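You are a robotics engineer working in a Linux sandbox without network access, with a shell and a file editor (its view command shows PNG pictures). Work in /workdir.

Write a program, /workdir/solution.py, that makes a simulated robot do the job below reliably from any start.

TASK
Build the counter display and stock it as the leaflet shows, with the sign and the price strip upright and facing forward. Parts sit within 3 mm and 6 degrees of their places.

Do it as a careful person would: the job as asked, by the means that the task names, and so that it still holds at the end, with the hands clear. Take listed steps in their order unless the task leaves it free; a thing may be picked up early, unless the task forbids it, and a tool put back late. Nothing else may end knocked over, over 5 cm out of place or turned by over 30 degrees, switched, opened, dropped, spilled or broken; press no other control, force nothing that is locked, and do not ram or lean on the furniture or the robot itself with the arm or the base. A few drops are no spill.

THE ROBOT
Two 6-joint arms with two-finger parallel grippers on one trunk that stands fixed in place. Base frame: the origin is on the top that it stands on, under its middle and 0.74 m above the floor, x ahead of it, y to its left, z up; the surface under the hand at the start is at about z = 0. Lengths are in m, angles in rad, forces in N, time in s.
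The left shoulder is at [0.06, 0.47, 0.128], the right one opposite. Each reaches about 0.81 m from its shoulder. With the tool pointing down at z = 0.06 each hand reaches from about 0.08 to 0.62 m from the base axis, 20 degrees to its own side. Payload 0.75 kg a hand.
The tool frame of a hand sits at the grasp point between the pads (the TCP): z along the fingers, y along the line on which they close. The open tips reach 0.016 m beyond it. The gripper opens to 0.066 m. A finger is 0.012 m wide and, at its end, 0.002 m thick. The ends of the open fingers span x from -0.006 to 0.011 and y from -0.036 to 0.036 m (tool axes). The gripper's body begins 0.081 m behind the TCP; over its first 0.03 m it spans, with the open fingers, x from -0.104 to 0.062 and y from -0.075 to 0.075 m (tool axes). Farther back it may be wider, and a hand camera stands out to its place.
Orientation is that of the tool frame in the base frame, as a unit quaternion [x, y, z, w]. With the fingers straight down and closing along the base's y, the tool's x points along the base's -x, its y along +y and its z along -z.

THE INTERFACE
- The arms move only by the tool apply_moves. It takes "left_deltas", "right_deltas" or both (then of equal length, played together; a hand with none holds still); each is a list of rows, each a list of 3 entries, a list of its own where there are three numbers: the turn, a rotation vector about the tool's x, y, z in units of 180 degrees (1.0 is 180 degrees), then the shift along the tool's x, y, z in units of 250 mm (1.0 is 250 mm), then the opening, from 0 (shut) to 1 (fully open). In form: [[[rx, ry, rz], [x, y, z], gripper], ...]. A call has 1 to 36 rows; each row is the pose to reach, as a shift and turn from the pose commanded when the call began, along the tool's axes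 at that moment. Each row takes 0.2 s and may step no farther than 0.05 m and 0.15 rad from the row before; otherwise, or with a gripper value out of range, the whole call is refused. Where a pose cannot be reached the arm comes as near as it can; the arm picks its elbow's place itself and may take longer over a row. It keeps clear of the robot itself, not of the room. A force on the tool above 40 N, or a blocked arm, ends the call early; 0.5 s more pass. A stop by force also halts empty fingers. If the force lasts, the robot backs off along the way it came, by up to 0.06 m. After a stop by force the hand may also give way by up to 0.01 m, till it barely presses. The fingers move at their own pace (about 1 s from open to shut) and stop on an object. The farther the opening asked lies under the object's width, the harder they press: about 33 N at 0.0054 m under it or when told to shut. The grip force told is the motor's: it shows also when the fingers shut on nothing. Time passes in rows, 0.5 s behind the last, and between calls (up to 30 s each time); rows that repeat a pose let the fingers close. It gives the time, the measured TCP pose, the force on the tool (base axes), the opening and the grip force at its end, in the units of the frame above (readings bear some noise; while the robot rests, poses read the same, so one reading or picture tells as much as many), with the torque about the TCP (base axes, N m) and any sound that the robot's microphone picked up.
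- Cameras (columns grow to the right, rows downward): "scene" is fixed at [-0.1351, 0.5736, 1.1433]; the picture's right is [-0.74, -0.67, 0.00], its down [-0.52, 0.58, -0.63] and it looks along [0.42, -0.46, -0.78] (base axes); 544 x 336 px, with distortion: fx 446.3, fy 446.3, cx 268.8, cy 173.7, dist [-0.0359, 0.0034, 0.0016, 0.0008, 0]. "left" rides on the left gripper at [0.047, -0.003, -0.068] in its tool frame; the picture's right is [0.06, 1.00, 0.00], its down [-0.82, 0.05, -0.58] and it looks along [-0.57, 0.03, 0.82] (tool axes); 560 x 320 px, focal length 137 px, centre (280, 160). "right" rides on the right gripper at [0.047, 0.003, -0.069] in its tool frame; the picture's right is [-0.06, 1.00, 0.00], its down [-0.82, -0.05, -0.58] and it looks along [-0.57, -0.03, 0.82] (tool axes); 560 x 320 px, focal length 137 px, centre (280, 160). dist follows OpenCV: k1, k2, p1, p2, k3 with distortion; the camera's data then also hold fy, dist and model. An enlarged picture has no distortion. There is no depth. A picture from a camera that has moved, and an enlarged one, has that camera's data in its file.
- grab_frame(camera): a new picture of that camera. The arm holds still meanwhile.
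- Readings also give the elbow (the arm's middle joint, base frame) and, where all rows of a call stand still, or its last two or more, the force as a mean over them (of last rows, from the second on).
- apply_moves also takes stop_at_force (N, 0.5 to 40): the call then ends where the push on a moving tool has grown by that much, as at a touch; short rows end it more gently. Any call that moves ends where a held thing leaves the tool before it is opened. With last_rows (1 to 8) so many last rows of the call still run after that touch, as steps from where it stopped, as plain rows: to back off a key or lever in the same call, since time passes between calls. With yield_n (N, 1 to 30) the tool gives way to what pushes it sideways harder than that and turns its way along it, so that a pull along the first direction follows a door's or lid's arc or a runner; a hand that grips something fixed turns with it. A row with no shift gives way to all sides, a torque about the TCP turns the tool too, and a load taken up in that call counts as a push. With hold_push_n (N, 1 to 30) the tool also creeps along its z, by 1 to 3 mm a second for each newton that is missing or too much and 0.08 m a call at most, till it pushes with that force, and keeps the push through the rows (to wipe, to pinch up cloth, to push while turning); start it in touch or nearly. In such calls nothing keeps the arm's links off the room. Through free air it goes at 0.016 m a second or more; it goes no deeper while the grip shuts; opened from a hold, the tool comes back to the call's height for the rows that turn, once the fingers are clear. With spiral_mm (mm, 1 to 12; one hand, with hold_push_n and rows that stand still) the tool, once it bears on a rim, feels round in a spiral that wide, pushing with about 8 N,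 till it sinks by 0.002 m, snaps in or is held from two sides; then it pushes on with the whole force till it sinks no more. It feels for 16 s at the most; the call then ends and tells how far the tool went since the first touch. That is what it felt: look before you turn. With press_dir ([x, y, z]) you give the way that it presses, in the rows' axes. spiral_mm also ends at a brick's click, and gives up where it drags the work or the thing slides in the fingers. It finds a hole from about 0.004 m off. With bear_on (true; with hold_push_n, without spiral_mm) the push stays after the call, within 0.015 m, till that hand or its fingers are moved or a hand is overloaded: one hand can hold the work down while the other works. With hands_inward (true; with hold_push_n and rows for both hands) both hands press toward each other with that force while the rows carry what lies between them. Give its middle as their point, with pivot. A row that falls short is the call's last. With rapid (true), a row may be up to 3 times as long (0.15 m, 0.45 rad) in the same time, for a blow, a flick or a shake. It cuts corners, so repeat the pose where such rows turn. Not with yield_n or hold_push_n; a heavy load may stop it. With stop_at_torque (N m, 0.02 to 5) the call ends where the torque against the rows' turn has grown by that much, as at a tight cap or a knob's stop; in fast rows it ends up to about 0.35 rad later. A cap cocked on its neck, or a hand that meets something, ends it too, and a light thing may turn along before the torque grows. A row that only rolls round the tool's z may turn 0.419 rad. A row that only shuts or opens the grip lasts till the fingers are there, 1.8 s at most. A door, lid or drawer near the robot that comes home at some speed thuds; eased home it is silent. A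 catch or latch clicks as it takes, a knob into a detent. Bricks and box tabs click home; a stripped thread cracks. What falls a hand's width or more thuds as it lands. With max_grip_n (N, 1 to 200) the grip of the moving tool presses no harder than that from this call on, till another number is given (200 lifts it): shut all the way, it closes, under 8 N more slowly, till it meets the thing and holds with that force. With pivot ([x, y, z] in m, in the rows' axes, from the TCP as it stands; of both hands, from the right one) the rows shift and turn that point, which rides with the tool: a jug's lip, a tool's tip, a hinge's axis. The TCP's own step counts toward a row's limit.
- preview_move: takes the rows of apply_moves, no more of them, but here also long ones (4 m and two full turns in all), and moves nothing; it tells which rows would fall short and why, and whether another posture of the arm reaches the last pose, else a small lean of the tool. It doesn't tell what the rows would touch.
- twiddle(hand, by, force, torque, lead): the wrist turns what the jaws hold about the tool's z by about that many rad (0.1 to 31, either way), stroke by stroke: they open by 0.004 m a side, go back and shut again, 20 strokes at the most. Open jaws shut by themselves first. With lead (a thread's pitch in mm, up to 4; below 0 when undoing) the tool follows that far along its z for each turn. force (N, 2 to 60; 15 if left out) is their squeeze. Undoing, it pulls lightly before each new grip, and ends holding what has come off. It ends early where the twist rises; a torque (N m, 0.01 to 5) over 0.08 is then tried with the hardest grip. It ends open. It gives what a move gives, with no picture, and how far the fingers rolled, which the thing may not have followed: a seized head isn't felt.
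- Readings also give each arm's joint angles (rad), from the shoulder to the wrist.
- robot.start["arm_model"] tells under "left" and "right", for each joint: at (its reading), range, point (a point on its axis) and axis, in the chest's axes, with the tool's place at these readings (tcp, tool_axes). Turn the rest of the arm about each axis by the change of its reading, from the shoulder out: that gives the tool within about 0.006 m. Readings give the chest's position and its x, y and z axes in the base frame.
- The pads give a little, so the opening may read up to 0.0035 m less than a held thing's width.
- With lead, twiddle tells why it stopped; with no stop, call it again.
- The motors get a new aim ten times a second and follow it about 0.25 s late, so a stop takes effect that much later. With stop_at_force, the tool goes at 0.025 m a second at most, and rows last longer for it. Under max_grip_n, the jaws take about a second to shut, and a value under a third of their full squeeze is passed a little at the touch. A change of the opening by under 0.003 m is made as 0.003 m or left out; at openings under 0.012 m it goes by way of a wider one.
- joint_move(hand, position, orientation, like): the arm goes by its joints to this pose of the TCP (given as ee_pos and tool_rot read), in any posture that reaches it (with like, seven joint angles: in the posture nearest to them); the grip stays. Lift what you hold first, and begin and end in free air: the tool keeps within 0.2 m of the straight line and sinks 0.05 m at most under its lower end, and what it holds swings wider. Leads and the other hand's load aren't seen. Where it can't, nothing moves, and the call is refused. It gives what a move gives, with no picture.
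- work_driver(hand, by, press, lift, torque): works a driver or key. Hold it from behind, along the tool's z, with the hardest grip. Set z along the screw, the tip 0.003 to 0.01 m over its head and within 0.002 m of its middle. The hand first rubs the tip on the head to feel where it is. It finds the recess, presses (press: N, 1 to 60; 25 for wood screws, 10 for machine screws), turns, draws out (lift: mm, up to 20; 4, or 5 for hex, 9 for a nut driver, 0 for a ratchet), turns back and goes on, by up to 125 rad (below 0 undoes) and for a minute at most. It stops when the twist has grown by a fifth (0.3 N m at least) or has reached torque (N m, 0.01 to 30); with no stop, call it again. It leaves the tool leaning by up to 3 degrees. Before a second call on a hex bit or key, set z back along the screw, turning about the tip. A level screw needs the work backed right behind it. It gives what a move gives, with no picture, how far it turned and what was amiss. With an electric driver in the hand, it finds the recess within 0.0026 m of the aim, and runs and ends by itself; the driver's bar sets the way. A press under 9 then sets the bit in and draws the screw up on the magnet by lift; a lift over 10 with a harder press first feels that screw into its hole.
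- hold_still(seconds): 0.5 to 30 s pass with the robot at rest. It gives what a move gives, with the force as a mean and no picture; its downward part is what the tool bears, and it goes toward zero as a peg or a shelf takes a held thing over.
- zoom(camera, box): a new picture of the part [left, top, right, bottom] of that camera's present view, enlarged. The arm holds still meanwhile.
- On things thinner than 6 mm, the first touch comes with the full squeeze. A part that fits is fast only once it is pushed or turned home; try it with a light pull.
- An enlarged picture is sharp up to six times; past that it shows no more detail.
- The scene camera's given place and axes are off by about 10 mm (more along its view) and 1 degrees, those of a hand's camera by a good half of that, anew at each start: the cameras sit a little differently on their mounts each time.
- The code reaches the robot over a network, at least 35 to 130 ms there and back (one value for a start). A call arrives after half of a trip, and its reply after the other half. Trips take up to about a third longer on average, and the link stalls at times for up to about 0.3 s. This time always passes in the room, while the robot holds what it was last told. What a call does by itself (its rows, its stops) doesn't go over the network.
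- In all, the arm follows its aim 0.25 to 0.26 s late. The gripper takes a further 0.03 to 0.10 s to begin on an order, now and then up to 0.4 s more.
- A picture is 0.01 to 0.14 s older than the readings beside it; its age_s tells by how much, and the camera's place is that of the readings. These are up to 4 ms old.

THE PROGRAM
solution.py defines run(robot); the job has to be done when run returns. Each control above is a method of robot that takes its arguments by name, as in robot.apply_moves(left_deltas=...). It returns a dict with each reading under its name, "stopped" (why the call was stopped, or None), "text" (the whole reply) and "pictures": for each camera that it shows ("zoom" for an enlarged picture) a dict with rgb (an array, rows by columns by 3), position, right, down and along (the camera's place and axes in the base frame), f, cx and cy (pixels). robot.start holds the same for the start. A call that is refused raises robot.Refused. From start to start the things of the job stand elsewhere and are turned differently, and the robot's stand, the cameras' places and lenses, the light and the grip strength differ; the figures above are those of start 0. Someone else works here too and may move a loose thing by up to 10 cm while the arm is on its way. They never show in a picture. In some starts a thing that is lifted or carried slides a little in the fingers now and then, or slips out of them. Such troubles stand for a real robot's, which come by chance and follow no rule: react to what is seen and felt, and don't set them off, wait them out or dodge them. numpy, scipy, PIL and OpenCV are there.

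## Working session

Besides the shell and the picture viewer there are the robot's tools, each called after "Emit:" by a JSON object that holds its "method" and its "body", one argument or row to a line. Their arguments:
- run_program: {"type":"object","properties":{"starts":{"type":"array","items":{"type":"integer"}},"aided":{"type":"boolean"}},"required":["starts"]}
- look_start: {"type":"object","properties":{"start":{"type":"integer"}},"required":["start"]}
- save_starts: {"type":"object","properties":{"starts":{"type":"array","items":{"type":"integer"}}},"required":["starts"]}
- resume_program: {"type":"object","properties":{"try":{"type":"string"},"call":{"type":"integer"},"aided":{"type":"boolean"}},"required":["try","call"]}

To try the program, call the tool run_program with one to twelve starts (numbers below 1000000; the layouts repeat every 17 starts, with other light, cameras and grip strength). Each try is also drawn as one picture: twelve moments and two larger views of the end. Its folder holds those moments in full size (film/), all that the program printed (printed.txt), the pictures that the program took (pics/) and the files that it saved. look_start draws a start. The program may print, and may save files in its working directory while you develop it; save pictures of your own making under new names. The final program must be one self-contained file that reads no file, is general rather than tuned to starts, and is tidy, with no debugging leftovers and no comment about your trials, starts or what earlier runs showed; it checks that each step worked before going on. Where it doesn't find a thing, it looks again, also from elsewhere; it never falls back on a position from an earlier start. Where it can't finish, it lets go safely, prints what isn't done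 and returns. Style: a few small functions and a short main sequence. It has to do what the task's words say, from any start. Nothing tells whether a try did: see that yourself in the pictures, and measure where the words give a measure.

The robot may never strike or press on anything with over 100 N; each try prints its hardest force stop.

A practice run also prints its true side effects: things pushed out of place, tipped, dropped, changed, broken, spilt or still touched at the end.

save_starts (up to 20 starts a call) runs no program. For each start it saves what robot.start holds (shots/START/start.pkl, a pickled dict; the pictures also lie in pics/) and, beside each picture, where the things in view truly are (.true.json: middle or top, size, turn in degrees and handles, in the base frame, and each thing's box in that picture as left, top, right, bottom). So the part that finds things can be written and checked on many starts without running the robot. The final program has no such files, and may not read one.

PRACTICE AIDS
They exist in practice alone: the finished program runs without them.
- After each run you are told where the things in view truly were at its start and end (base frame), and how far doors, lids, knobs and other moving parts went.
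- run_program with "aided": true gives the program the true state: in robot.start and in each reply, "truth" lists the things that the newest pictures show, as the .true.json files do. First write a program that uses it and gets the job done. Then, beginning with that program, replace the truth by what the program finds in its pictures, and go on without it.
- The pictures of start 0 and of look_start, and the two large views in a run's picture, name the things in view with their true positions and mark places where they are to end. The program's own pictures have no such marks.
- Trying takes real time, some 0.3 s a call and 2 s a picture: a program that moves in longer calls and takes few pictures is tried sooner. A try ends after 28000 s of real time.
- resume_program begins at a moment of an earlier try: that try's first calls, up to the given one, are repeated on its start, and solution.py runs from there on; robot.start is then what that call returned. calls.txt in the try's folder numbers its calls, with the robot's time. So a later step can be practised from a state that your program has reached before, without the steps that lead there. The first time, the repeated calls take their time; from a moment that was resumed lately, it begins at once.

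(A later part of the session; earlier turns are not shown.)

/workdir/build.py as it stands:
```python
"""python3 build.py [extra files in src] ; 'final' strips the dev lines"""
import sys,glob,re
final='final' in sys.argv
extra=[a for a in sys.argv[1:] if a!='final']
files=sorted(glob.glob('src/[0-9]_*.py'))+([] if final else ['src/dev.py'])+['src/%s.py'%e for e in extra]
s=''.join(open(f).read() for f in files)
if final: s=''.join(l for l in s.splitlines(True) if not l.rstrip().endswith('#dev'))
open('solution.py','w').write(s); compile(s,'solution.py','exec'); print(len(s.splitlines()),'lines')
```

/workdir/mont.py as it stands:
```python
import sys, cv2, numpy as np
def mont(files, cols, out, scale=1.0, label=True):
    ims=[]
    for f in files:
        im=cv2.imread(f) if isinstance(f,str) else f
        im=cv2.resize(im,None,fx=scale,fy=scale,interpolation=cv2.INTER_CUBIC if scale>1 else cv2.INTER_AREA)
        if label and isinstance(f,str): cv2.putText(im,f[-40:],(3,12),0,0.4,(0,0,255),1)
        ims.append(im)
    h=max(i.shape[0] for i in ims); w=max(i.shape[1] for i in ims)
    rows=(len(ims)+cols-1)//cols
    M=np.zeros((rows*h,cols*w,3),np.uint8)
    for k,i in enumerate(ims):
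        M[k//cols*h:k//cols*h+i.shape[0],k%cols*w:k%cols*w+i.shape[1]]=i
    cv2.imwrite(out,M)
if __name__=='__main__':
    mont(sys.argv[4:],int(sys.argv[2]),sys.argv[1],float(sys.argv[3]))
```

Emit:
{"method": "run_program", "body": {
  "starts": [124,125,126,127,128,129,130,131,132,133,134,135]
}}

```text
start 124: the program ran to its end; ended at 1329 s after 679 calls; force stops 0; side effects: none; picture: runs/032_start124/film.png
truly, at the start (base frame, m): stepped side middle [0.301, 0.311, 0.076], turned 0.0 degrees; stepped side middle [0.371, 0.311, 0.076], turned 0.0 degrees; blue header sign middle [0.441, 0.315, 0.047], turned -90.0 degrees; yellow price strip middle [0.241, 0.315, 0.022], turned -90.0 degrees; white step board middle [0.228, -0.301, 0.007], turned -77.0 degrees; green step board middle [0.329, -0.25, 0.007], turned -85.0 degrees; red balm jar middle [0.386, -0.446, 0.017], turned 161.0 degrees; sealed spray middle [0.099, 0.021, 0.039], turned 112.0 degrees; orange balm jar middle [0.509, 0.109, 0.017], turned -7.0 degrees; sealed spray middle [0.453, -0.071, 0.039], turned -133.0 degrees; teal balm jar middle [0.128, -0.262, 0.017], turned -40.0 degrees; sealed spray middle [0.487, 0.045, 0.039], turned 16.0 degrees; purple balm jar middle [0.404, -0.266, 0.017], turned -166.0 degrees; sealed spray middle [0.586, 0.052, 0.039], turned -62.0 degrees; display plinth middle [0.316, 0.03, 0.01], turned -90.0 degrees; display leaflet middle [0.549, -0.329, 0.133], turned -88.0 degrees
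truly, at the end (base frame, m): stepped side middle [0.328, -0.075, 0.078], turned -90.0 degrees; stepped side middle [0.328, 0.135, 0.078], turned -90.0 degrees; blue header sign middle [0.377, 0.029, 0.153], turned -90.0 degrees; yellow price strip middle [0.253, 0.031, 0.024], turned -90.0 degrees; white step board middle [0.293, 0.03, 0.049], turned -90.0 degrees; green step board middle [0.342, 0.03, 0.089], turned -90.0 degrees; red balm jar middle [0.293, 0.105, 0.064], turned -92.0 degrees; sealed spray middle [0.342, 0.104, 0.126], turned -141.0 degrees; orange balm jar middle [0.293, 0.054, 0.064], turned 99.0 degrees; sealed spray middle [0.341, -0.045, 0.126], turned -95.0 degrees; teal balm jar middle [0.293, 0.006, 0.064], turned 156.0 degrees; sealed spray middle [0.343, 0.055, 0.126], turned 152.0 degrees; purple balm jar middle [0.293, -0.045, 0.064], turned -98.0 degrees; sealed spray middle [0.341, 0.005, 0.126], turned 6.0 degrees; blue coupling middle [0.311, -0.662, 0.008], turned 90.0 degrees; black plug middle [0.421, -0.665, 0.007], turned 90.0 degrees

start 125: the program ran to its end; ended at 1350 s after 720 calls; force stops 0; side effects: none; picture: runs/032_start125/film.png
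truly, at the start (base frame, m): stepped side middle [0.301, 0.261, 0.076], turned 0.0 degrees; stepped side middle [0.371, 0.261, 0.076], turned 0.0 degrees; blue header sign middle [0.441, 0.265, 0.047], turned -90.0 degrees; yellow price strip middle [0.241, 0.265, 0.022], turned -90.0 degrees; white step board middle [0.217, -0.313, 0.007], turned -84.0 degrees; green step board middle [0.299, -0.329, 0.007], turned -91.0 degrees; red balm jar middle [0.137, -0.053, 0.017], turned 162.0 degrees; sealed spray middle [0.465, 0.024, 0.039], turned -104.0 degrees; orange balm jar middle [0.058, -0.214, 0.017], turned -100.0 degrees; sealed spray middle [0.538, -0.096, 0.039], turned 143.0 degrees; teal balm jar middle [0.435, -0.134, 0.017], turned 154.0 degrees; sealed spray middle [0.356, -0.346, 0.039], turned -4.0 degrees; purple balm jar middle [0.383, -0.248, 0.017], turned -169.0 degrees; sealed spray middle [0.362, -0.437, 0.039], turned 20.0 degrees; display plinth middle [0.316, -0.02, 0.01], turned -90.0 degrees; display leaflet middle [0.593, -0.349, 0.133], turned -91.0 degrees
truly, at the end (base frame, m): stepped side middle [0.327, -0.126, 0.078], turned -90.0 degrees; stepped side middle [0.327, 0.084, 0.078], turned -90.0 degrees; blue header sign middle [0.376, -0.021, 0.153], turned -90.0 degrees; yellow price strip middle [0.251, -0.021, 0.024], turned -90.0 degrees; white step board middle [0.292, -0.02, 0.049], turned 90.0 degrees; green step board middle [0.34, -0.021, 0.089], turned 90.0 degrees; red balm jar middle [0.291, 0.055, 0.064], turned -49.0 degrees; sealed spray middle [0.339, 0.053, 0.126], turned -24.0 degrees; orange balm jar middle [0.292, 0.005, 0.064], turned 101.0 degrees; sealed spray middle [0.34, 0.005, 0.126], turned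 -148.0 degrees; teal balm jar middle [0.292, -0.045, 0.064], turned 74.0 degrees; sealed spray middle [0.34, -0.045, 0.126], turned 175.0 degrees; purple balm jar middle [0.292, -0.095, 0.064], turned 131.0 degrees; sealed spray middle [0.339, -0.096, 0.126], turned -160.0 degrees; spindle middle [0.436, 0.6, 0.048], turned 90.0 degrees; green crossbar middle [0.336, 0.63, 0.008], turned -86.0 degrees

start 126: the program ran to its end; ended at 1496 s after 757 calls; force stops 0; side effects: none; picture: runs/032_start126/film.png
truly, at the start (base frame, m): stepped side middle [0.351, 0.311, 0.076], turned 0.0 degrees; stepped side middle [0.421, 0.311, 0.076], turned 0.0 degrees; blue header sign middle [0.491, 0.315, 0.047], turned -90.0 degrees; yellow price strip middle [0.291, 0.315, 0.022], turned -90.0 degrees; white step board middle [0.137, -0.221, 0.007], turned 65.0 degrees; green step board middle [0.374, -0.309, 0.007], turned -88.0 degrees; red balm jar middle [0.528, -0.024, 0.017], turned 6.0 degrees; sealed spray middle [0.577, 0.051, 0.039], turned -166.0 degrees; orange balm jar middle [0.506, 0.109, 0.017], turned 113.0 degrees; sealed spray middle [0.442, -0.227, 0.039], turned -39.0 degrees; teal balm jar middle [0.455, -0.342, 0.017], turned 174.0 degrees; sealed spray middle [0.156, -0.025, 0.039], turned -103.0 degrees; purple balm jar middle [0.489, -0.166, 0.017], turned -21.0 degrees; sealed spray middle [0.455, -0.287, 0.039], turned -20.0 degrees; display plinth middle [0.366, 0.03, 0.01], turned -90.0 degrees; display leaflet middle [0.646, -0.294, 0.133], turned -89.0 degrees
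truly, at the end (base frame, m): stepped side middle [0.378, -0.076, 0.078], turned -90.0 degrees; stepped side middle [0.377, 0.134, 0.078], turned -90.0 degrees; blue header sign middle [0.427, 0.031, 0.153], turned -90.0 degrees; yellow price strip middle [0.302, 0.028, 0.024], turned -90.0 degrees; white step board middle [0.342, 0.029, 0.049], turned -90.0 degrees; green step board middle [0.391, 0.029, 0.089], turned 90.0 degrees; red balm jar middle [0.342, 0.104, 0.064], turned -113.0 degrees; sealed spray middle [0.391, 0.054, 0.126], turned -71.0 degrees; orange balm jar middle [0.342, 0.054, 0.064], turned -110.0 degrees; sealed spray middle [0.392, 0.005, 0.126], turned 9.0 degrees; teal balm jar middle [0.341, 0.004, 0.064], turned -99.0 degrees; sealed spray middle [0.391, 0.104, 0.126], turned 14.0 degrees; purple balm jar middle [0.342, -0.046, 0.064], turned -50.0 degrees; sealed spray middle [0.392, -0.045, 0.126], turned 128.0 degrees; blue coupling middle [0.361, -0.662, 0.008], turned 90.0 degrees; green crossbar middle [0.386, 0.68, 0.008], turned -86.0 degrees
Trouble: the right arm was stopped: stopped in row 6 (right hand): the held thing left the tool; the commanded pose is now the measured one

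start 127: the program ran to its end; ended at 1885 s after 1092 calls; force stops 0; side effects: none; picture: runs/032_start127/film.png
truly, at the start (base frame, m): stepped side middle [0.301, 0.361, 0.076], turned 0.0 degrees; stepped side middle [0.371, 0.361, 0.076], turned 0.0 degrees; blue header sign middle [0.441, 0.365, 0.047], turned -90.0 degrees; yellow price strip middle [0.241, 0.365, 0.022], turned -90.0 degrees; white step board middle [0.124, -0.186, 0.007], turned -38.0 degrees; green step board middle [0.291, -0.21, 0.007], turned -92.0 degrees; red balm jar middle [0.26, -0.368, 0.017], turned -171.0 degrees; sealed spray middle [0.575, 0.062, 0.039], turned 120.0 degrees; orange balm jar middle [0.493, 0.018, 0.017], turned -79.0 degrees; sealed spray middle [0.451, 0.14, 0.039], turned -108.0 degrees; teal balm jar middle [0.355, -0.379, 0.017], turned -12.0 degrees; sealed spray middle [0.422, -0.133, 0.039], turned -179.0 degrees; purple balm jar middle [0.141, 0.129, 0.017], turned -138.0 degrees; sealed spray middle [0.452, -0.336, 0.039], turned 27.0 degrees; black plug middle [0.421, -0.615, 0.007], turned 90.0 degrees; blue coupling middle [0.311, -0.612, 0.008], turned 90.0 degrees
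truly, at the end (base frame, m): stepped side middle [0.33, -0.024, 0.078], turned -90.0 degrees; stepped side middle [0.329, 0.186, 0.078], turned -90.0 degrees; blue header sign middle [0.379, 0.081, 0.153], turned -90.0 degrees; yellow price strip middle [0.253, 0.08, 0.024], turned -90.0 degrees; white step board middle [0.294, 0.081, 0.049], turned -90.0 degrees; green step board middle [0.344, 0.082, 0.089], turned 90.0 degrees; red balm jar middle [0.295, 0.156, 0.064], turned -177.0 degrees; sealed spray middle [0.345, 0.106, 0.126], turned -126.0 degrees; orange balm jar middle [0.295, 0.107, 0.064], turned -45.0 degrees; sealed spray middle [0.344, 0.156, 0.126], turned -4.0 degrees; teal balm jar middle [0.295, 0.057, 0.064], turned -157.0 degrees; sealed spray middle [0.344, 0.058, 0.126], turned -152.0 degrees; purple balm jar middle [0.295, 0.006, 0.064], turned 25.0 degrees; sealed spray middle [0.345, 0.008, 0.126], turned 161.0 degrees; blue coupling middle [0.311, -0.612, 0.008], turned 90.0 degrees; spindle middle [0.436, 0.7, 0.048], turned 90.0 degrees
Trouble: the teal jar does not go in
Trouble: the teal jar does not go in

start 128: the program ran to its end; ended at 1338 s after 739 calls; force stops 0; side effects: none; picture: runs/032_start128/film.png
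truly, at the start (base frame, m): stepped side middle [0.351, 0.261, 0.076], turned 0.0 degrees; stepped side middle [0.421, 0.261, 0.076], turned 0.0 degrees; blue header sign middle [0.491, 0.265, 0.047], turned -90.0 degrees; yellow price strip middle [0.291, 0.265, 0.022], turned -90.0 degrees; white step board middle [0.161, -0.248, 0.007], turned -81.0 degrees; green step board middle [0.349, -0.309, 0.007], turned -88.0 degrees; red balm jar middle [0.431, -0.349, 0.017], turned 49.0 degrees; sealed spray middle [0.235, 0.108, 0.039], turned 70.0 degrees; orange balm jar middle [0.483, -0.084, 0.017], turned -64.0 degrees; sealed spray middle [0.253, -0.195, 0.039], turned -111.0 degrees; teal balm jar middle [0.428, -0.265, 0.017], turned -175.0 degrees; sealed spray middle [0.583, -0.048, 0.039], turned 110.0 degrees; purple balm jar middle [0.495, 0.043, 0.017], turned 90.0 degrees; sealed spray middle [0.495, -0.266, 0.039], turned 52.0 degrees; display plinth middle [0.366, -0.02, 0.01], turned -90.0 degrees; display leaflet middle [0.637, -0.32, 0.133], turned -90.0 degrees
truly, at the end (base frame, m): stepped side middle [0.378, -0.126, 0.078], turned -90.0 degrees; stepped side middle [0.379, 0.084, 0.078], turned -90.0 degrees; blue header sign middle [0.428, -0.02, 0.153], turned -90.0 degrees; yellow price strip middle [0.303, -0.02, 0.024], turned -90.0 degrees; white step board middle [0.343, -0.02, 0.049], turned -90.0 degrees; green step board middle [0.393, -0.02, 0.089], turned -90.0 degrees; red balm jar middle [0.344, 0.055, 0.064], turned -175.0 degrees; sealed spray middle [0.393, 0.054, 0.126], turned -163.0 degrees; orange balm jar middle [0.344, 0.005, 0.064], turned -67.0 degrees; sealed spray middle [0.393, -0.045, 0.126], turned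 6.0 degrees; teal balm jar middle [0.344, -0.045, 0.064], turned -139.0 degrees; sealed spray middle [0.394, 0.004, 0.126], turned -165.0 degrees; purple balm jar middle [0.343, -0.094, 0.064], turned -163.0 degrees; sealed spray middle [0.393, -0.095, 0.126], turned 107.0 degrees; green crossbar middle [0.386, 0.63, 0.008], turned -86.0 degrees; spindle middle [0.486, 0.6, 0.048], turned 90.0 degrees

start 129: the program ran to its end; ended at 2014 s after 843 calls; force stops 0; side effects: none; picture: runs/032_start129/film.png
truly, at the start (base frame, m): stepped side middle [0.301, 0.261, 0.076], turned 0.0 degrees; stepped side middle [0.371, 0.261, 0.076], turned 0.0 degrees; blue header sign middle [0.441, 0.265, 0.047], turned -90.0 degrees; yellow price strip middle [0.241, 0.265, 0.022], turned -90.0 degrees; white step board middle [0.07, -0.284, 0.007], turned 129.0 degrees; green step board middle [0.286, -0.331, 0.007], turned -94.0 degrees; red balm jar middle [0.365, -0.34, 0.017], turned -98.0 degrees; sealed spray middle [0.452, 0.063, 0.039], turned 11.0 degrees; orange balm jar middle [0.124, -0.015, 0.017], turned -15.0 degrees; sealed spray middle [0.515, -0.054, 0.039], turned -19.0 degrees; teal balm jar middle [0.32, -0.504, 0.017], turned -33.0 degrees; sealed spray middle [0.182, -0.05, 0.039], turned -101.0 degrees; purple balm jar middle [0.445, -0.155, 0.017], turned 60.0 degrees; sealed spray middle [0.418, -0.224, 0.039], turned -84.0 degrees; display plinth middle [0.316, -0.02, 0.01], turned -90.0 degrees; display leaflet middle [0.597, -0.347, 0.133], turned -90.0 degrees
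truly, at the end (base frame, m): stepped side middle [0.328, -0.123, 0.078], turned -89.0 degrees; stepped side middle [0.327, 0.087, 0.078], turned -90.0 degrees; blue header sign middle [0.377, -0.019, 0.153], turned -90.0 degrees; yellow price strip middle [0.252, -0.018, 0.024], turned -90.0 degrees; white step board middle [0.074, -0.289, 0.007], turned 129.0 degrees; green step board middle [0.342, -0.018, 0.089], turned -89.0 degrees; red balm jar middle [0.365, -0.34, 0.017], turned -98.0 degrees; sealed spray middle [0.341, 0.058, 0.126], turned 92.0 degrees; orange balm jar middle [0.124, -0.015, 0.017], turned -15.0 degrees; sealed spray middle [0.342, -0.042, 0.126], turned -98.0 degrees; teal balm jar middle [0.32, -0.504, 0.017], turned -33.0 degrees; sealed spray middle [0.342, 0.007, 0.126], turned -172.0 degrees; purple balm jar middle [0.445, -0.155, 0.017], turned 60.0 degrees; sealed spray middle [0.342, -0.093, 0.126], turned -133.0 degrees; spindle middle [0.436, 0.6, 0.048], turned 90.0 degrees; green crossbar middle [0.336, 0.63, 0.008], turned -86.0 degrees
Trouble: the white board is not where it was
Trouble: the white board is not where it was
Trouble: the white board is not where it was
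Trouble: the white board is not where it was
Trouble: the white board is not where it was
Trouble: the white board is not where it was
Not done: the white board is not in its place.
Not done: the red jar is not in its place.
Not done: the orange jar is not in its place.
Not done: the teal jar is not in its place.
Not done: the purple jar is not in its place.

start 130: the program ran to its end; ended at 1207 s after 681 calls; force stops 0; side effects: none; picture: runs/032_start130/film.png
truly, at the start (base frame, m): stepped side middle [0.301, 0.361, 0.076], turned 0.0 degrees; stepped side middle [0.371, 0.361, 0.076], turned 0.0 degrees; blue header sign middle [0.441, 0.365, 0.047], turned -90.0 degrees; yellow price strip middle [0.241, 0.365, 0.022], turned -90.0 degrees; white step board middle [0.138, -0.184, 0.007], turned -127.0 degrees; green step board middle [0.306, -0.2, 0.007], turned -88.0 degrees; red balm jar middle [0.405, -0.127, 0.017], turned 107.0 degrees; sealed spray middle [0.376, -0.206, 0.039], turned -143.0 degrees; orange balm jar middle [0.101, 0.066, 0.017], turned 148.0 degrees; sealed spray middle [0.509, 0.174, 0.039], turned 100.0 degrees; teal balm jar middle [0.377, -0.28, 0.017], turned 174.0 degrees; sealed spray middle [0.473, 0.105, 0.039], turned -152.0 degrees; purple balm jar middle [0.215, -0.348, 0.017], turned -74.0 degrees; sealed spray middle [0.43, -0.245, 0.039], turned 89.0 degrees; display plinth middle [0.316, 0.08, 0.01], turned -90.0 degrees; display leaflet middle [0.559, -0.206, 0.133], turned -90.0 degrees
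truly, at the end (base frame, m): stepped side middle [0.328, -0.024, 0.078], turned -90.0 degrees; stepped side middle [0.328, 0.186, 0.078], turned -90.0 degrees; blue header sign middle [0.378, 0.08, 0.153], turned -90.0 degrees; yellow price strip middle [0.253, 0.081, 0.024], turned -90.0 degrees; white step board middle [0.293, 0.082, 0.049], turned 90.0 degrees; green step board middle [0.343, 0.081, 0.089], turned 90.0 degrees; red balm jar middle [0.294, 0.158, 0.064], turned 141.0 degrees; sealed spray middle [0.344, 0.056, 0.126], turned -60.0 degrees; orange balm jar middle [0.293, 0.106, 0.064], turned -59.0 degrees; sealed spray middle [0.344, 0.157, 0.126], turned -176.0 degrees; teal balm jar middle [0.293, 0.057, 0.064], turned -43.0 degrees; sealed spray middle [0.344, 0.106, 0.126], turned -9.0 degrees; purple balm jar middle [0.293, 0.008, 0.064], turned 129.0 degrees; sealed spray middle [0.344, 0.007, 0.126], turned -148.0 degrees; blue coupling middle [0.311, -0.612, 0.008], turned 90.0 degrees; spindle middle [0.436, 0.7, 0.048], turned 90.0 degrees

start 131: the program ran to its end; ended at 1321 s after 730 calls; force stops 0; side effects: none; picture: runs/032_start131/film.png
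truly, at the start (base frame, m): stepped side middle [0.301, 0.261, 0.076], turned 0.0 degrees; stepped side middle [0.371, 0.261, 0.076], turned 0.0 degrees; blue header sign middle [0.441, 0.265, 0.047], turned -90.0 degrees; yellow price strip middle [0.241, 0.265, 0.022], turned -90.0 degrees; white step board middle [0.095, -0.174, 0.007], turned 77.0 degrees; green step board middle [0.306, -0.29, 0.007], turned -87.0 degrees; red balm jar middle [0.404, -0.389, 0.017], turned -2.0 degrees; sealed spray middle [0.498, 0.006, 0.039], turned -83.0 degrees; orange balm jar middle [0.191, 0.058, 0.017], turned -101.0 degrees; sealed spray middle [0.563, 0.032, 0.039], turned 151.0 degrees; teal balm jar middle [0.44, -0.46, 0.017], turned -75.0 degrees; sealed spray middle [0.441, -0.009, 0.039], turned -76.0 degrees; purple balm jar middle [0.43, -0.276, 0.017], turned -15.0 degrees; sealed spray middle [0.227, -0.405, 0.039], turned 69.0 degrees; display plinth middle [0.316, -0.02, 0.01], turned -90.0 degrees; display leaflet middle [0.585, -0.29, 0.133], turned -89.0 degrees
truly, at the end (base frame, m): stepped side middle [0.328, -0.125, 0.078], turned -90.0 degrees; stepped side middle [0.327, 0.085, 0.078], turned -90.0 degrees; blue header sign middle [0.377, -0.021, 0.153], turned -90.0 degrees; yellow price strip middle [0.252, -0.022, 0.024], turned -90.0 degrees; white step board middle [0.292, -0.02, 0.049], turned -90.0 degrees; green step board middle [0.342, -0.02, 0.089], turned -90.0 degrees; red balm jar middle [0.292, 0.055, 0.064], turned 145.0 degrees; sealed spray middle [0.343, -0.046, 0.126], turned 3.0 degrees; orange balm jar middle [0.293, 0.006, 0.064], turned -174.0 degrees; sealed spray middle [0.343, 0.005, 0.126], turned -142.0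 degrees; teal balm jar middle [0.293, -0.044, 0.064], turned 32.0 degrees; sealed spray middle [0.342, 0.055, 0.126], turned -129.0 degrees; purple balm jar middle [0.293, -0.094, 0.064], turned 112.0 degrees; sealed spray middle [0.342, -0.095, 0.126], turned -84.0 degrees; spindle middle [0.436, 0.6, 0.048], turned 90.0 degrees; green crossbar middle [0.336, 0.63, 0.008], turned -86.0 degrees

start 132: the program ran to its end; ended at 1394 s after 739 calls; force stops 0; side effects: none; picture: runs/032_start132/film.png
truly, at the start (base frame, m): stepped side middle [0.301, 0.261, 0.076], turned 0.0 degrees; stepped side middle [0.371, 0.261, 0.076], turned 0.0 degrees; blue header sign middle [0.441, 0.265, 0.047], turned -90.0 degrees; yellow price strip middle [0.241, 0.265, 0.022], turned -90.0 degrees; white step board middle [0.224, -0.284, 0.007], turned -93.0 degrees; green step board middle [0.307, -0.345, 0.007], turned -91.0 degrees; red balm jar middle [0.08, -0.274, 0.017], turned -157.0 degrees; sealed spray middle [0.574, 0.037, 0.039], turned 55.0 degrees; orange balm jar middle [0.448, 0.026, 0.017], turned 4.0 degrees; sealed spray middle [0.443, -0.234, 0.039], turned -64.0 degrees; teal balm jar middle [0.434, -0.488, 0.017], turned 33.0 degrees; sealed spray middle [0.462, 0.099, 0.039], turned -90.0 degrees; purple balm jar middle [0.455, -0.173, 0.017], turned -83.0 degrees; sealed spray middle [0.4, -0.414, 0.039], turned -135.0 degrees; display plinth middle [0.316, -0.02, 0.01], turned -90.0 degrees; display leaflet middle [0.593, -0.339, 0.133], turned -89.0 degrees
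truly, at the end (base frame, m): stepped side middle [0.328, -0.127, 0.078], turned -90.0 degrees; stepped side middle [0.327, 0.083, 0.078], turned -90.0 degrees; blue header sign middle [0.377, -0.022, 0.153], turned -90.0 degrees; yellow price strip middle [0.253, -0.022, 0.024], turned -90.0 degrees; white step board middle [0.292, -0.023, 0.049], turned 90.0 degrees; green step board middle [0.342, -0.022, 0.089], turned -90.0 degrees; red balm jar middle [0.292, 0.053, 0.064], turned 57.0 degrees; sealed spray middle [0.343, 0.003, 0.126], turned 149.0 degrees; orange balm jar middle [0.292, 0.002, 0.064], turned 167.0 degrees; sealed spray middle [0.343, -0.046, 0.126], turned -120.0 degrees; teal balm jar middle [0.292, -0.048, 0.064], turned 157.0 degrees; sealed spray middle [0.341, 0.053, 0.126], turned -7.0 degrees; purple balm jar middle [0.292, -0.098, 0.064], turned -120.0 degrees; sealed spray middle [0.343, -0.096, 0.126], turned 18.0 degrees; spindle middle [0.436, 0.6, 0.048], turned 90.0 degrees; green crossbar middle [0.336, 0.63, 0.008], turned -86.0 degrees

start 133: the program ran to its end; ended at 1258 s after 670 calls; force stops 0; side effects: none; picture: runs/032_start133/film.png
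truly, at the start (base frame, m): stepped side middle [0.351, 0.311, 0.076], turned 0.0 degrees; stepped side middle [0.421, 0.311, 0.076], turned 0.0 degrees; blue header sign middle [0.491, 0.315, 0.047], turned -90.0 degrees; yellow price strip middle [0.291, 0.315, 0.022], turned -90.0 degrees; white step board middle [0.23, -0.275, 0.007], turned -93.0 degrees; green step board middle [0.142, -0.189, 0.007], turned 89.0 degrees; red balm jar middle [0.375, -0.226, 0.017], turned -10.0 degrees; sealed spray middle [0.316, -0.167, 0.039], turned -6.0 degrees; orange balm jar middle [0.312, -0.331, 0.017], turned -121.0 degrees; sealed spray middle [0.514, 0.113, 0.039], turned -46.0 degrees; teal balm jar middle [0.384, -0.364, 0.017], turned 81.0 degrees; sealed spray middle [0.509, 0.043, 0.039], turned 106.0 degrees; purple balm jar middle [0.431, -0.15, 0.017], turned 70.0 degrees; sealed spray middle [0.456, -0.235, 0.039], turned 121.0 degrees; display plinth middle [0.366, 0.03, 0.01], turned -90.0 degrees; display leaflet middle [0.642, -0.295, 0.133], turned -89.0 degrees
truly, at the end (base frame, m): stepped side middle [0.379, -0.076, 0.078], turned -90.0 degrees; stepped side middle [0.377, 0.135, 0.078], turned -90.0 degrees; blue header sign middle [0.428, 0.03, 0.153], turned -90.0 degrees; yellow price strip middle [0.303, 0.028, 0.024], turned -90.0 degrees; white step board middle [0.343, 0.03, 0.049], turned -90.0 degrees; green step board middle [0.393, 0.03, 0.089], turned 90.0 degrees; red balm jar middle [0.343, 0.105, 0.064], turned 50.0 degrees; sealed spray middle [0.394, 0.005, 0.126], turned 85.0 degrees; orange balm jar middle [0.344, 0.054, 0.064], turned 79.0 degrees; sealed spray middle [0.393, 0.105, 0.126], turned 34.0 degrees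; teal balm jar middle [0.344, 0.005, 0.064], turned -118.0 degrees; sealed spray middle [0.393, 0.054, 0.126], turned -114.0 degrees; purple balm jar middle [0.344, -0.046, 0.064], turned 20.0 degrees; sealed spray middle [0.394, -0.046, 0.126], turned -98.0 degrees; blue coupling middle [0.361, -0.662, 0.008], turned 90.0 degrees; spindle middle [0.486, 0.65, 0.048], turned 90.0 degrees

start 134: the program ran to its end; ended at 1315 s after 706 calls; force stops 0; side effects: none; picture: runs/032_start134/film.png
truly, at the start (base frame, m): stepped side middle [0.301, 0.261, 0.076], turned 0.0 degrees; stepped side middle [0.371, 0.261, 0.076], turned 0.0 degrees; blue header sign middle [0.441, 0.265, 0.047], turned -90.0 degrees; yellow price strip middle [0.241, 0.265, 0.022], turned -90.0 degrees; white step board middle [0.23, -0.301, 0.007], turned -94.0 degrees; green step board middle [0.316, -0.299, 0.007], turned -87.0 degrees; red balm jar middle [0.404, -0.267, 0.017], turned 18.0 degrees; sealed spray middle [0.487, 0.031, 0.039], turned -160.0 degrees; orange balm jar middle [0.416, -0.409, 0.017], turned -11.0 degrees; sealed spray middle [0.153, -0.259, 0.039], turned -73.0 degrees; teal balm jar middle [0.361, -0.478, 0.017], turned -117.0 degrees; sealed spray middle [0.389, -0.352, 0.039], turned -2.0 degrees; purple balm jar middle [0.089, -0.207, 0.017], turned 134.0 degrees; sealed spray middle [0.438, -0.118, 0.039], turned 137.0 degrees; display plinth middle [0.316, -0.02, 0.01], turned -90.0 degrees; display leaflet middle [0.587, -0.32, 0.133], turned -90.0 degrees
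truly, at the end (base frame, m): stepped side middle [0.328, -0.126, 0.078], turned -90.0 degrees; stepped side middle [0.327, 0.084, 0.078], turned -90.0 degrees; blue header sign middle [0.377, -0.021, 0.153], turned -90.0 degrees; yellow price strip middle [0.252, -0.022, 0.024], turned -90.0 degrees; white step board middle [0.292, -0.021, 0.049], turned 90.0 degrees; green step board middle [0.342, -0.021, 0.089], turned 90.0 degrees; red balm jar middle [0.293, 0.055, 0.064], turned 59.0 degrees; sealed spray middle [0.342, 0.053, 0.126], turned -100.0 degrees; orange balm jar middle [0.293, 0.005, 0.064], turned 119.0 degrees; sealed spray middle [0.343, -0.046, 0.126], turned 138.0 degrees; teal balm jar middle [0.292, -0.045, 0.064], turned 34.0 degrees; sealed spray middle [0.343, -0.095, 0.126], turned 148.0 degrees; purple balm jar middle [0.294, -0.095, 0.064], turned -15.0 degrees; sealed spray middle [0.343, 0.004, 0.126], turned 67.0 degrees; spindle middle [0.436, 0.6, 0.048], turned 90.0 degrees; green crossbar middle [0.336, 0.63, 0.008], turned -86.0 degrees

start 135: the program ran to its end; ended at 1409 s after 718 calls; force stops 0; side effects: none; picture: runs/032_start135/film.png
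truly, at the start (base frame, m): stepped side middle [0.301, 0.361, 0.076], turned 0.0 degrees; stepped side middle [0.371, 0.361, 0.076], turned 0.0 degrees; blue header sign middle [0.441, 0.365, 0.047], turned -90.0 degrees; yellow price strip middle [0.241, 0.365, 0.022], turned -90.0 degrees; white step board middle [0.204, -0.212, 0.007], turned -74.0 degrees; green step board middle [0.306, -0.2, 0.007], turned -88.0 degrees; red balm jar middle [0.172, -0.046, 0.017], turned -161.0 degrees; sealed spray middle [0.499, 0.051, 0.039], turned 90.0 degrees; orange balm jar middle [0.176, 0.114, 0.017], turned 100.0 degrees; sealed spray middle [0.437, -0.056, 0.039], turned 151.0 degrees; teal balm jar middle [0.42, -0.258, 0.017], turned 152.0 degrees; sealed spray middle [0.404, -0.194, 0.039], turned 100.0 degrees; purple balm jar middle [0.426, -0.329, 0.017], turned -45.0 degrees; sealed spray middle [0.38, -0.093, 0.039], turned 68.0 degrees; display plinth middle [0.316, 0.08, 0.01], turned -90.0 degrees; display leaflet middle [0.583, -0.211, 0.133], turned -92.0 degrees
truly, at the end (base frame, m): stepped side middle [0.327, -0.024, 0.078], turned -90.0 degrees; stepped side middle [0.327, 0.186, 0.078], turned -90.0 degrees; blue header sign middle [0.377, 0.08, 0.153], turned -90.0 degrees; yellow price strip middle [0.252, 0.08, 0.024], turned -90.0 degrees; white step board middle [0.291, 0.081, 0.049], turned -90.0 degrees; green step board middle [0.341, 0.081, 0.089], turned -90.0 degrees; red balm jar middle [0.291, 0.156, 0.064], turned -80.0 degrees; sealed spray middle [0.341, 0.156, 0.126], turned 169.0 degrees; orange balm jar middle [0.291, 0.106, 0.064], turned 39.0 degrees; sealed spray middle [0.342, 0.105, 0.126], turned 170.0 degrees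; teal balm jar middle [0.291, 0.056, 0.064], turned -68.0 degrees; sealed spray middle [0.342, 0.006, 0.126], turned 180.0 degrees; purple balm jar middle [0.291, 0.007, 0.064], turned 95.0 degrees; sealed spray middle [0.341, 0.055, 0.126], turned 38.0 degrees; blue coupling middle [0.311, -0.612, 0.008], turned 90.0 degrees; black plug middle [0.421, -0.615, 0.007], turned 90.0 degrees
Trouble: the green board is not where it was
```

```bash
cd /workdir; ls runs/032_start129 | head; ls runs/032_start129/pics | wc -l; grep -n "" runs/032_start129/calls.txt | sed -n 1,5p; awk '{print}' runs/032_start129/calls.txt | grep -n -E "hold_still" 
```

```text
calls.txt
film
film.png
pics
printed.txt
solution.py
556
1:1 0.3 s grab_frame
2:2 0.7 s grab_frame
3:3 1.9 s joint_move
4:4 5.7 s apply_moves
5:5 6.6 s joint_move
250:250 523.2 s hold_still
299:299 665.7 s hold_still
354:354 826.4 s hold_still
405:405 975.7 s hold_still
457:457 1119.8 s hold_still
512:512 1287.3 s hold_still
```

View /workdir/runs/032_start129/film.png

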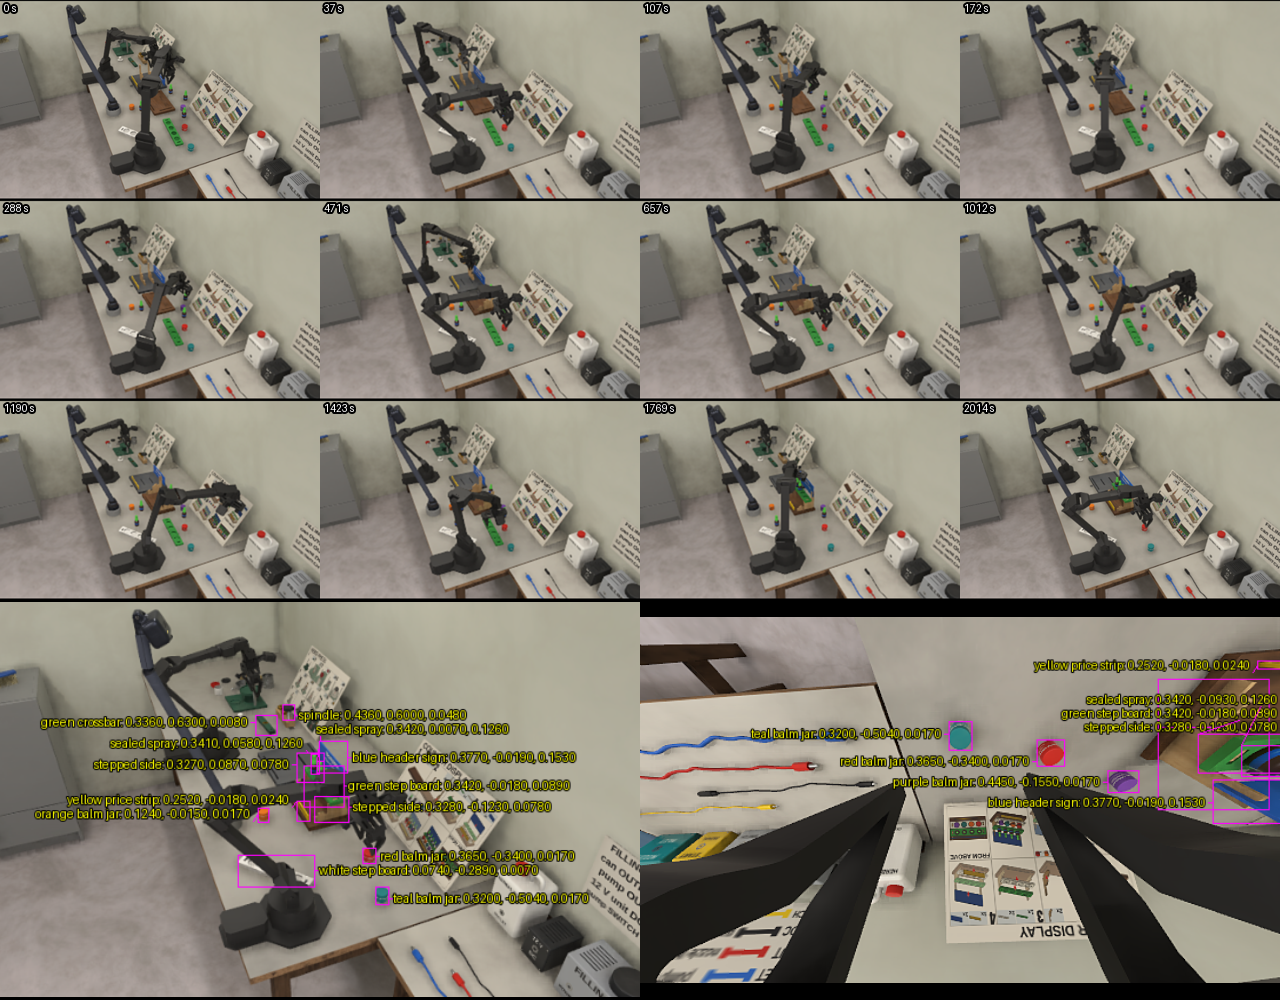

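```bash
cd /workdir && sed -n '238,250p;290,299p;345,354p;396,405p;448,457p;503,512p' runs/032_start129/calls.txt | tr '\n' ';'; ls runs/032_start129/pics | grep png | tr '\n' ' ' | cut -c1-3000
```

```text
238 499.7 s zoom;239 499.9 s zoom;240 500.0 s zoom;241 506.6 s apply_moves;242 507.6 s joint_move;243 515.7 s apply_moves;244 517.5 s apply_moves;245 518.4 s joint_move;246 519.6 s apply_moves;247 519.7 s zoom;248 521.3 s apply_moves;249 521.4 s zoom;250 523.2 s hold_still;290 624.2 s apply_moves;291 625.1 s joint_move;292 625.2 s grab_frame;293 656.8 s apply_moves;294 657.6 s joint_move;295 661.7 s apply_moves;296 662.5 s joint_move;297 663.8 s apply_moves;298 663.9 s zoom;299 665.7 s hold_still;345 814.8 s joint_move;346 818.9 s apply_moves;347 819.8 s joint_move;348 821.2 s apply_moves;349 821.3 s zoom;350 823.0 s apply_moves;351 823.1 s zoom;352 824.5 s apply_moves;353 824.6 s zoom;354 826.4 s hold_still;396 926.9 s joint_move;397 927.0 s grab_frame;398 960.2 s apply_moves;399 961.1 s joint_move;400 969.0 s apply_moves;401 971.6 s apply_moves;402 972.5 s joint_move;403 973.7 s apply_moves;404 973.8 s zoom;405 975.7 s hold_still;448 1108.3 s joint_move;449 1112.2 s apply_moves;450 1113.0 s joint_move;451 1114.7 s apply_moves;452 1114.8 s zoom;453 1116.4 s apply_moves;454 1116.5 s zoom;455 1117.9 s apply_moves;456 1118.0 s zoom;457 1119.8 s hold_still;503 1275.8 s joint_move;504 1279.8 s apply_moves;505 1280.7 s joint_move;506 1282.1 s apply_moves;507 1282.4 s zoom;508 1284.0 s apply_moves;509 1284.1 s zoom;510 1285.4 s apply_moves;511 1285.6 s zoom;512 1287.3 s hold_still;000_left.png 000_right.png 000_scene.png 001_left.png 002_left.png 011_left.png 015_left.png 019_left.png 023_zoom.png 026_zoom.png 030_zoom.png 034_zoom.png 037_zoom.png 039_right.png 046_right.png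 049_right.png 054_right.png 058_zoom.png 063_zoom.png 068_zoom.png 073_zoom.png 079_zoom.png 084_right.png 088_right.png 093_right.png 097_right.png 100_right.png 104_right.png 107_right.png 113_left.png 116_left.png 120_left.png 123_left.png 131_zoom.png 134_zoom.png 136_zoom.png 139_zoom.png 144_zoom.png 155_zoom.png 157_zoom.png 159_zoom.png 162_zoom.png 166_zoom.png 170_zoom.png 171_zoom.png 172_zoom.png 173_zoom.png 177_zoom.png 178_zoom.png 179_zoom.png 180_zoom.png 185_zoom.png 186_zoom.png 187_zoom.png 188_zoom.png 197_zoom.png 199_zoom.png 201_zoom.png 206_zoom.png 209_zoom.png 214_zoom.png 215_zoom.png 216_zoom.png 217_zoom.png 223_zoom.png 224_zoom.png 225_zoom.png 226_zoom.png 230_zoom.png 231_zoom.png 232_zoom.png 233_zoom.png 242_zoom.png 244_zoom.png 246_zoom.png 250_zoom.png 253_zoom.png 257_zoom.png 258_zoom.png 259_zoom.png 260_zoom.png 264_zoom.png 265_zoom.png 266_zoom.png 267_zoom.png 272_zoom.png 273_zoom.png 274_zoom.png 275_zoom.png 282_zoom.png 284_zoom.png 294_right.png 297_right.png 302_right.png 305_right.png 308_right.png 311_right.png 315_right.png 320_left.png 325_left.png 328_left.png 331_left.png 338_zoom.png 348_right.png 351_right.png 355_right.png 359_right.png 363_right.png 367_right.png 371_right.png 376_left.png 380_left.png 383_left.png 386_left.png 393_zoom.png 395_zoom.png 397_zoom.png 406_right.png 411_right.png 415_right.png 418_right.png 421_right.png 424_right.png 428_right.png 434_left.png 437_left.png 440_left.png 443_left.png 451_zoom.png 460_right.png 463_right.png 466_right.png 470_right.png 473_right.png 476_right.png 479_right.png 485_left.png 488_left.png 491_left.png 495_left.png 501_zoom.png 503_zoom.png 505_zoom.png 515_right.png 518_right.png 521_right.png 525_right.png 529_right.png 534_right.png 537_right.png 542_left.png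 545_left.png 548_left.png 552_left.png 559_zoom.png 561_zoom.png 563_zoom.png 572_right.png 575_right.png 578_right.png 582_right.png 585_right.png 588_right.png 592_right.png 598_left.png 602_left.png 605_left.png 608_left.png 615_zoom.png 617_zoom.png 619_zoom.png 622_zoom.png 625_zoom.png 630_zoom.png 631_zoom.png 635_zoom.png 636_zoom.png 640_zoom.png 641_zoom.png 648_zoom.png 650_zoom.png 652_zoom.png 655_zoom.png 659_zoom.png 663_zoom.png 664_zoom.png 665_zoom.png 666_zoom.png 670_zoom.png 671_zoom.png 672_zoom.png 673_zoom.png 677_zoom.png 678_zoom.png 679_zoom.png 680_zoom.png 687_zoom.png 689_zoom.png 691_zoom.png 694_zoom.png 697_zoom.png 700_zoom.png 704_zoom.png 705_zoom.png 709_zoom.png 710_zoom.png 715_zoom.png 716_zoom.png 722_zoom.png 724_zoom.png 726_zoom.png 729_zoom.png 734_zoom.png 739_zoom.png 740_zoom.png 741_zoom.png 742_zoom.png 746_zoom.png 747_zoom.png 748_zoom.png 749_zoom.png 753_zoom.png 754_zoom.png 755_zoom.png 756_zoom.png 765_zoom.png 767_zoo
```

```bash
cd /workdir && python3 - <<'E'
import cv2,numpy as np
n=[282,284,338,393,395,397,451,501,503,505,559,561,563]
ims=[]
for k in n:
    im=cv2.imread('runs/032_start129/pics/%03d_zoom.png'%k); im=cv2.resize(im,(448,256)); cv2.putText(im,str(k),(5,20),0,0.7,(0,0,255),2); ims.append(im)
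while len(ims)%3: ims.append(ims[0]*0)
cv2.imwrite('tmp/a.png',np.vstack([np.hstack(ims[i:i+3]) for i in range(0,len(ims),3)]))
E
cat off.py; cat runs/032_start129/pics/284_zoom.json
```

```text
"""offline helpers: exec(open('off.py').read())"""
import glob,json,time
from mont import mont
exec(open('solution.py').read())
class Stub:
    def __init__(s): s.plinth=Body(None,PLINTH); s.things=parts_of_display()
    bodies=Cell.bodies
def load(path):
    d=pickle.load(open(glob.glob(path)[0],'rb')); c=Stub(); all_=[c.plinth,*c.things]
    for b,T in zip(all_,d['poses']): b.put(T)
    cams={}; views=[]
    for v in d['views']:
        views.append(View(dict(rgb=cv2.imdecode(v['png'],1),f=v['f'],cx=v['c'][0],cy=v['c'][1]),cams.setdefault(v['cam'],Body(v['T'])),v['white'],v['balls']))
    return c,views,[all_[k] for k in d['sought']]
def rectify(v,F,ur,vr,res,grid=0.005):
    us=np.arange(ur[0],ur[1],res); vs=np.arange(vr[1],vr[0],-res)
    X=apply(F,np.stack(np.broadcast_arrays(us[None,:],0,vs[:,None]),-1)); uv=(v.project(X)[0]-0.5).astype(np.float32)
    im=cv2.remap(v.rgb,uv[...,0],uv[...,1],cv2.INTER_CUBIC)[...,::-1].copy(); g=im.copy()
    for u in np.arange(np.ceil(ur[0]/grid)*grid,ur[1],grid):
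        x=int(round((u-ur[0])/res)); cv2.line(g,(x,0),(x,len(vs)),(255,0,0),1); cv2.putText(im,'%d'%round(u*1000),(x+2,12),0,0.4,(0,0,255),1)
    for w in np.arange(np.ceil(vr[0]/grid)*grid,vr[1],grid):
        y=int(round((vr[1]-w)/res)); cv2.line(g,(0,y),(len(us),y),(255,0,0),1); cv2.putText(im,'%d'%round(w*1000),(2,y-2),0,0.4,(0,0,255),1)
    return cv2.addWeighted(im,0.75,g,0.25,0)
def load_survey(path):
    d=pickle.load(open(glob.glob(path)[0],'rb')); c,views,_=load(path)
    for t in c.things: t.put(None)
    c.truth=d['truth']; c.bases=d['base']
    P=[t for t in c.truth if t['name']=='display plinth'][0]
    c.W=c.plinth.T @ inv(pose((*P['centre'][:2], 0), rz((P['yaw'] + 90) * DEG)))
    return c,views
def load_job(path, fixtures_from=None):
    """a Builder in the state of a saved fit (no robot)"""
    run=path.split('/')[1]; n=int(run.split('start')[1])
    class R: pass
    r=R(); r.start=pickle.load(open('shots/%d/start.pkl'%(n%17),'rb')); job=Builder(r); job.unseen=False
    s=pickle.load(open('runs/%s/000survey.pkl'%run,'rb')); d=pickle.load(open(glob.glob(path)[0],'rb'))
    for a,e in zip(job.arms,s['errors']): a.set_errors(e)
    for b,T in zip([job.plinth,*job.things],d['poses']): b.put(T); b.found=T is not None
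    for t,done in zip(job.things,d['done']): t.done=done
    shapes={'leaflet':LEAFLET,'next':NEIGHBOURS,'leaflet end':LEAFLET,'far leaflet':LEAFLET,'pole':POLE,'left':ARM_BASE,'right':ARM_BASE,'rack':RACK}
    job.fixtures={k:Body(T,shapes[k]) for k,T in d['fixtures'].items()}
    return job
{"position": [0.0588, -0.2958, 0.119], "right": [-0.5699, 0.8212, -0.0291], "down": [0.7905, 0.5575, 0.2534], "along": [0.2242, 0.1214, -0.967], "f": 212.1, "cx": 268.9, "cy": 184.2, "age_s": 0.033}
```

View /workdir/tmp/a.png

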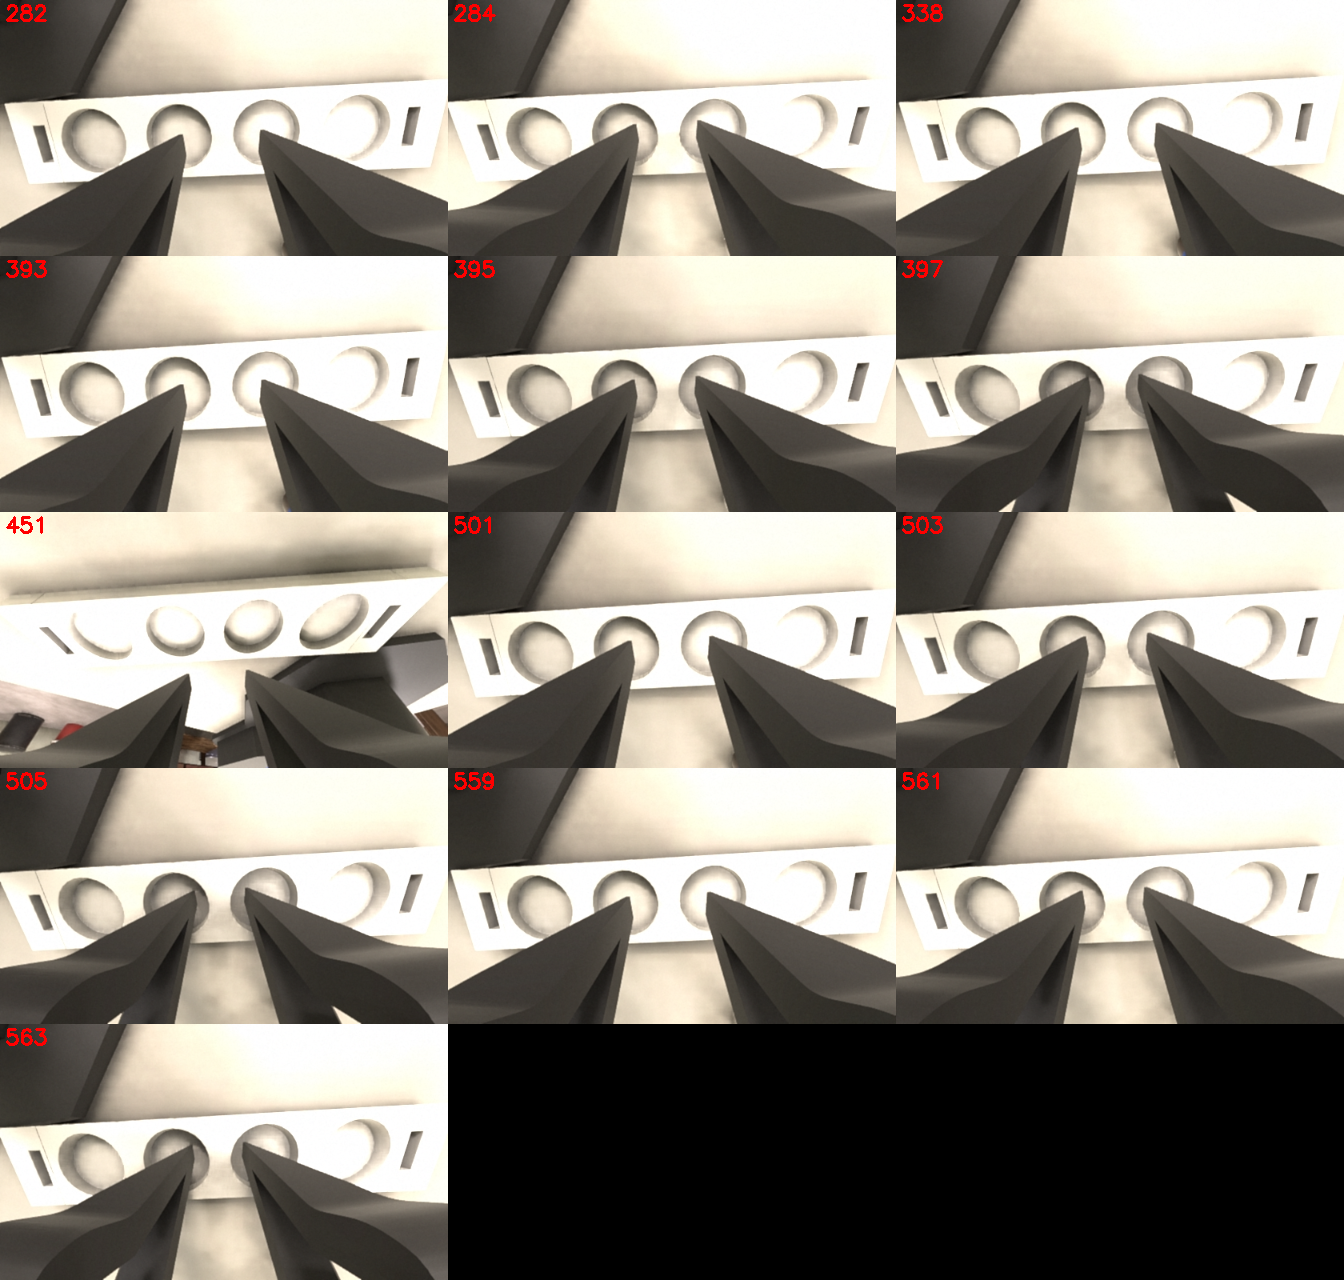

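```bash
cd /workdir && cp solution.py old/final_032.py && python3 build.py && du -sh runs && df -h . | tail -1 && ls runs | sed 's/_.*//' | uniq -c | tr '\n' ' '
```

```text
1692 lines
22G	runs
/dev/vda        252G   23G   59G  28% /
      1 002       1 003       2 004       1 005       1 006       1 007       1 008       1 009       1 010       1 011       2 012       1 013       1 014       8 015       6 016      12 017       1 018      10 019      12 020      10 021      12 022      12 024      12 025      10 026       8 027      12 028       1 029      12 030      12 031      12 032 
```

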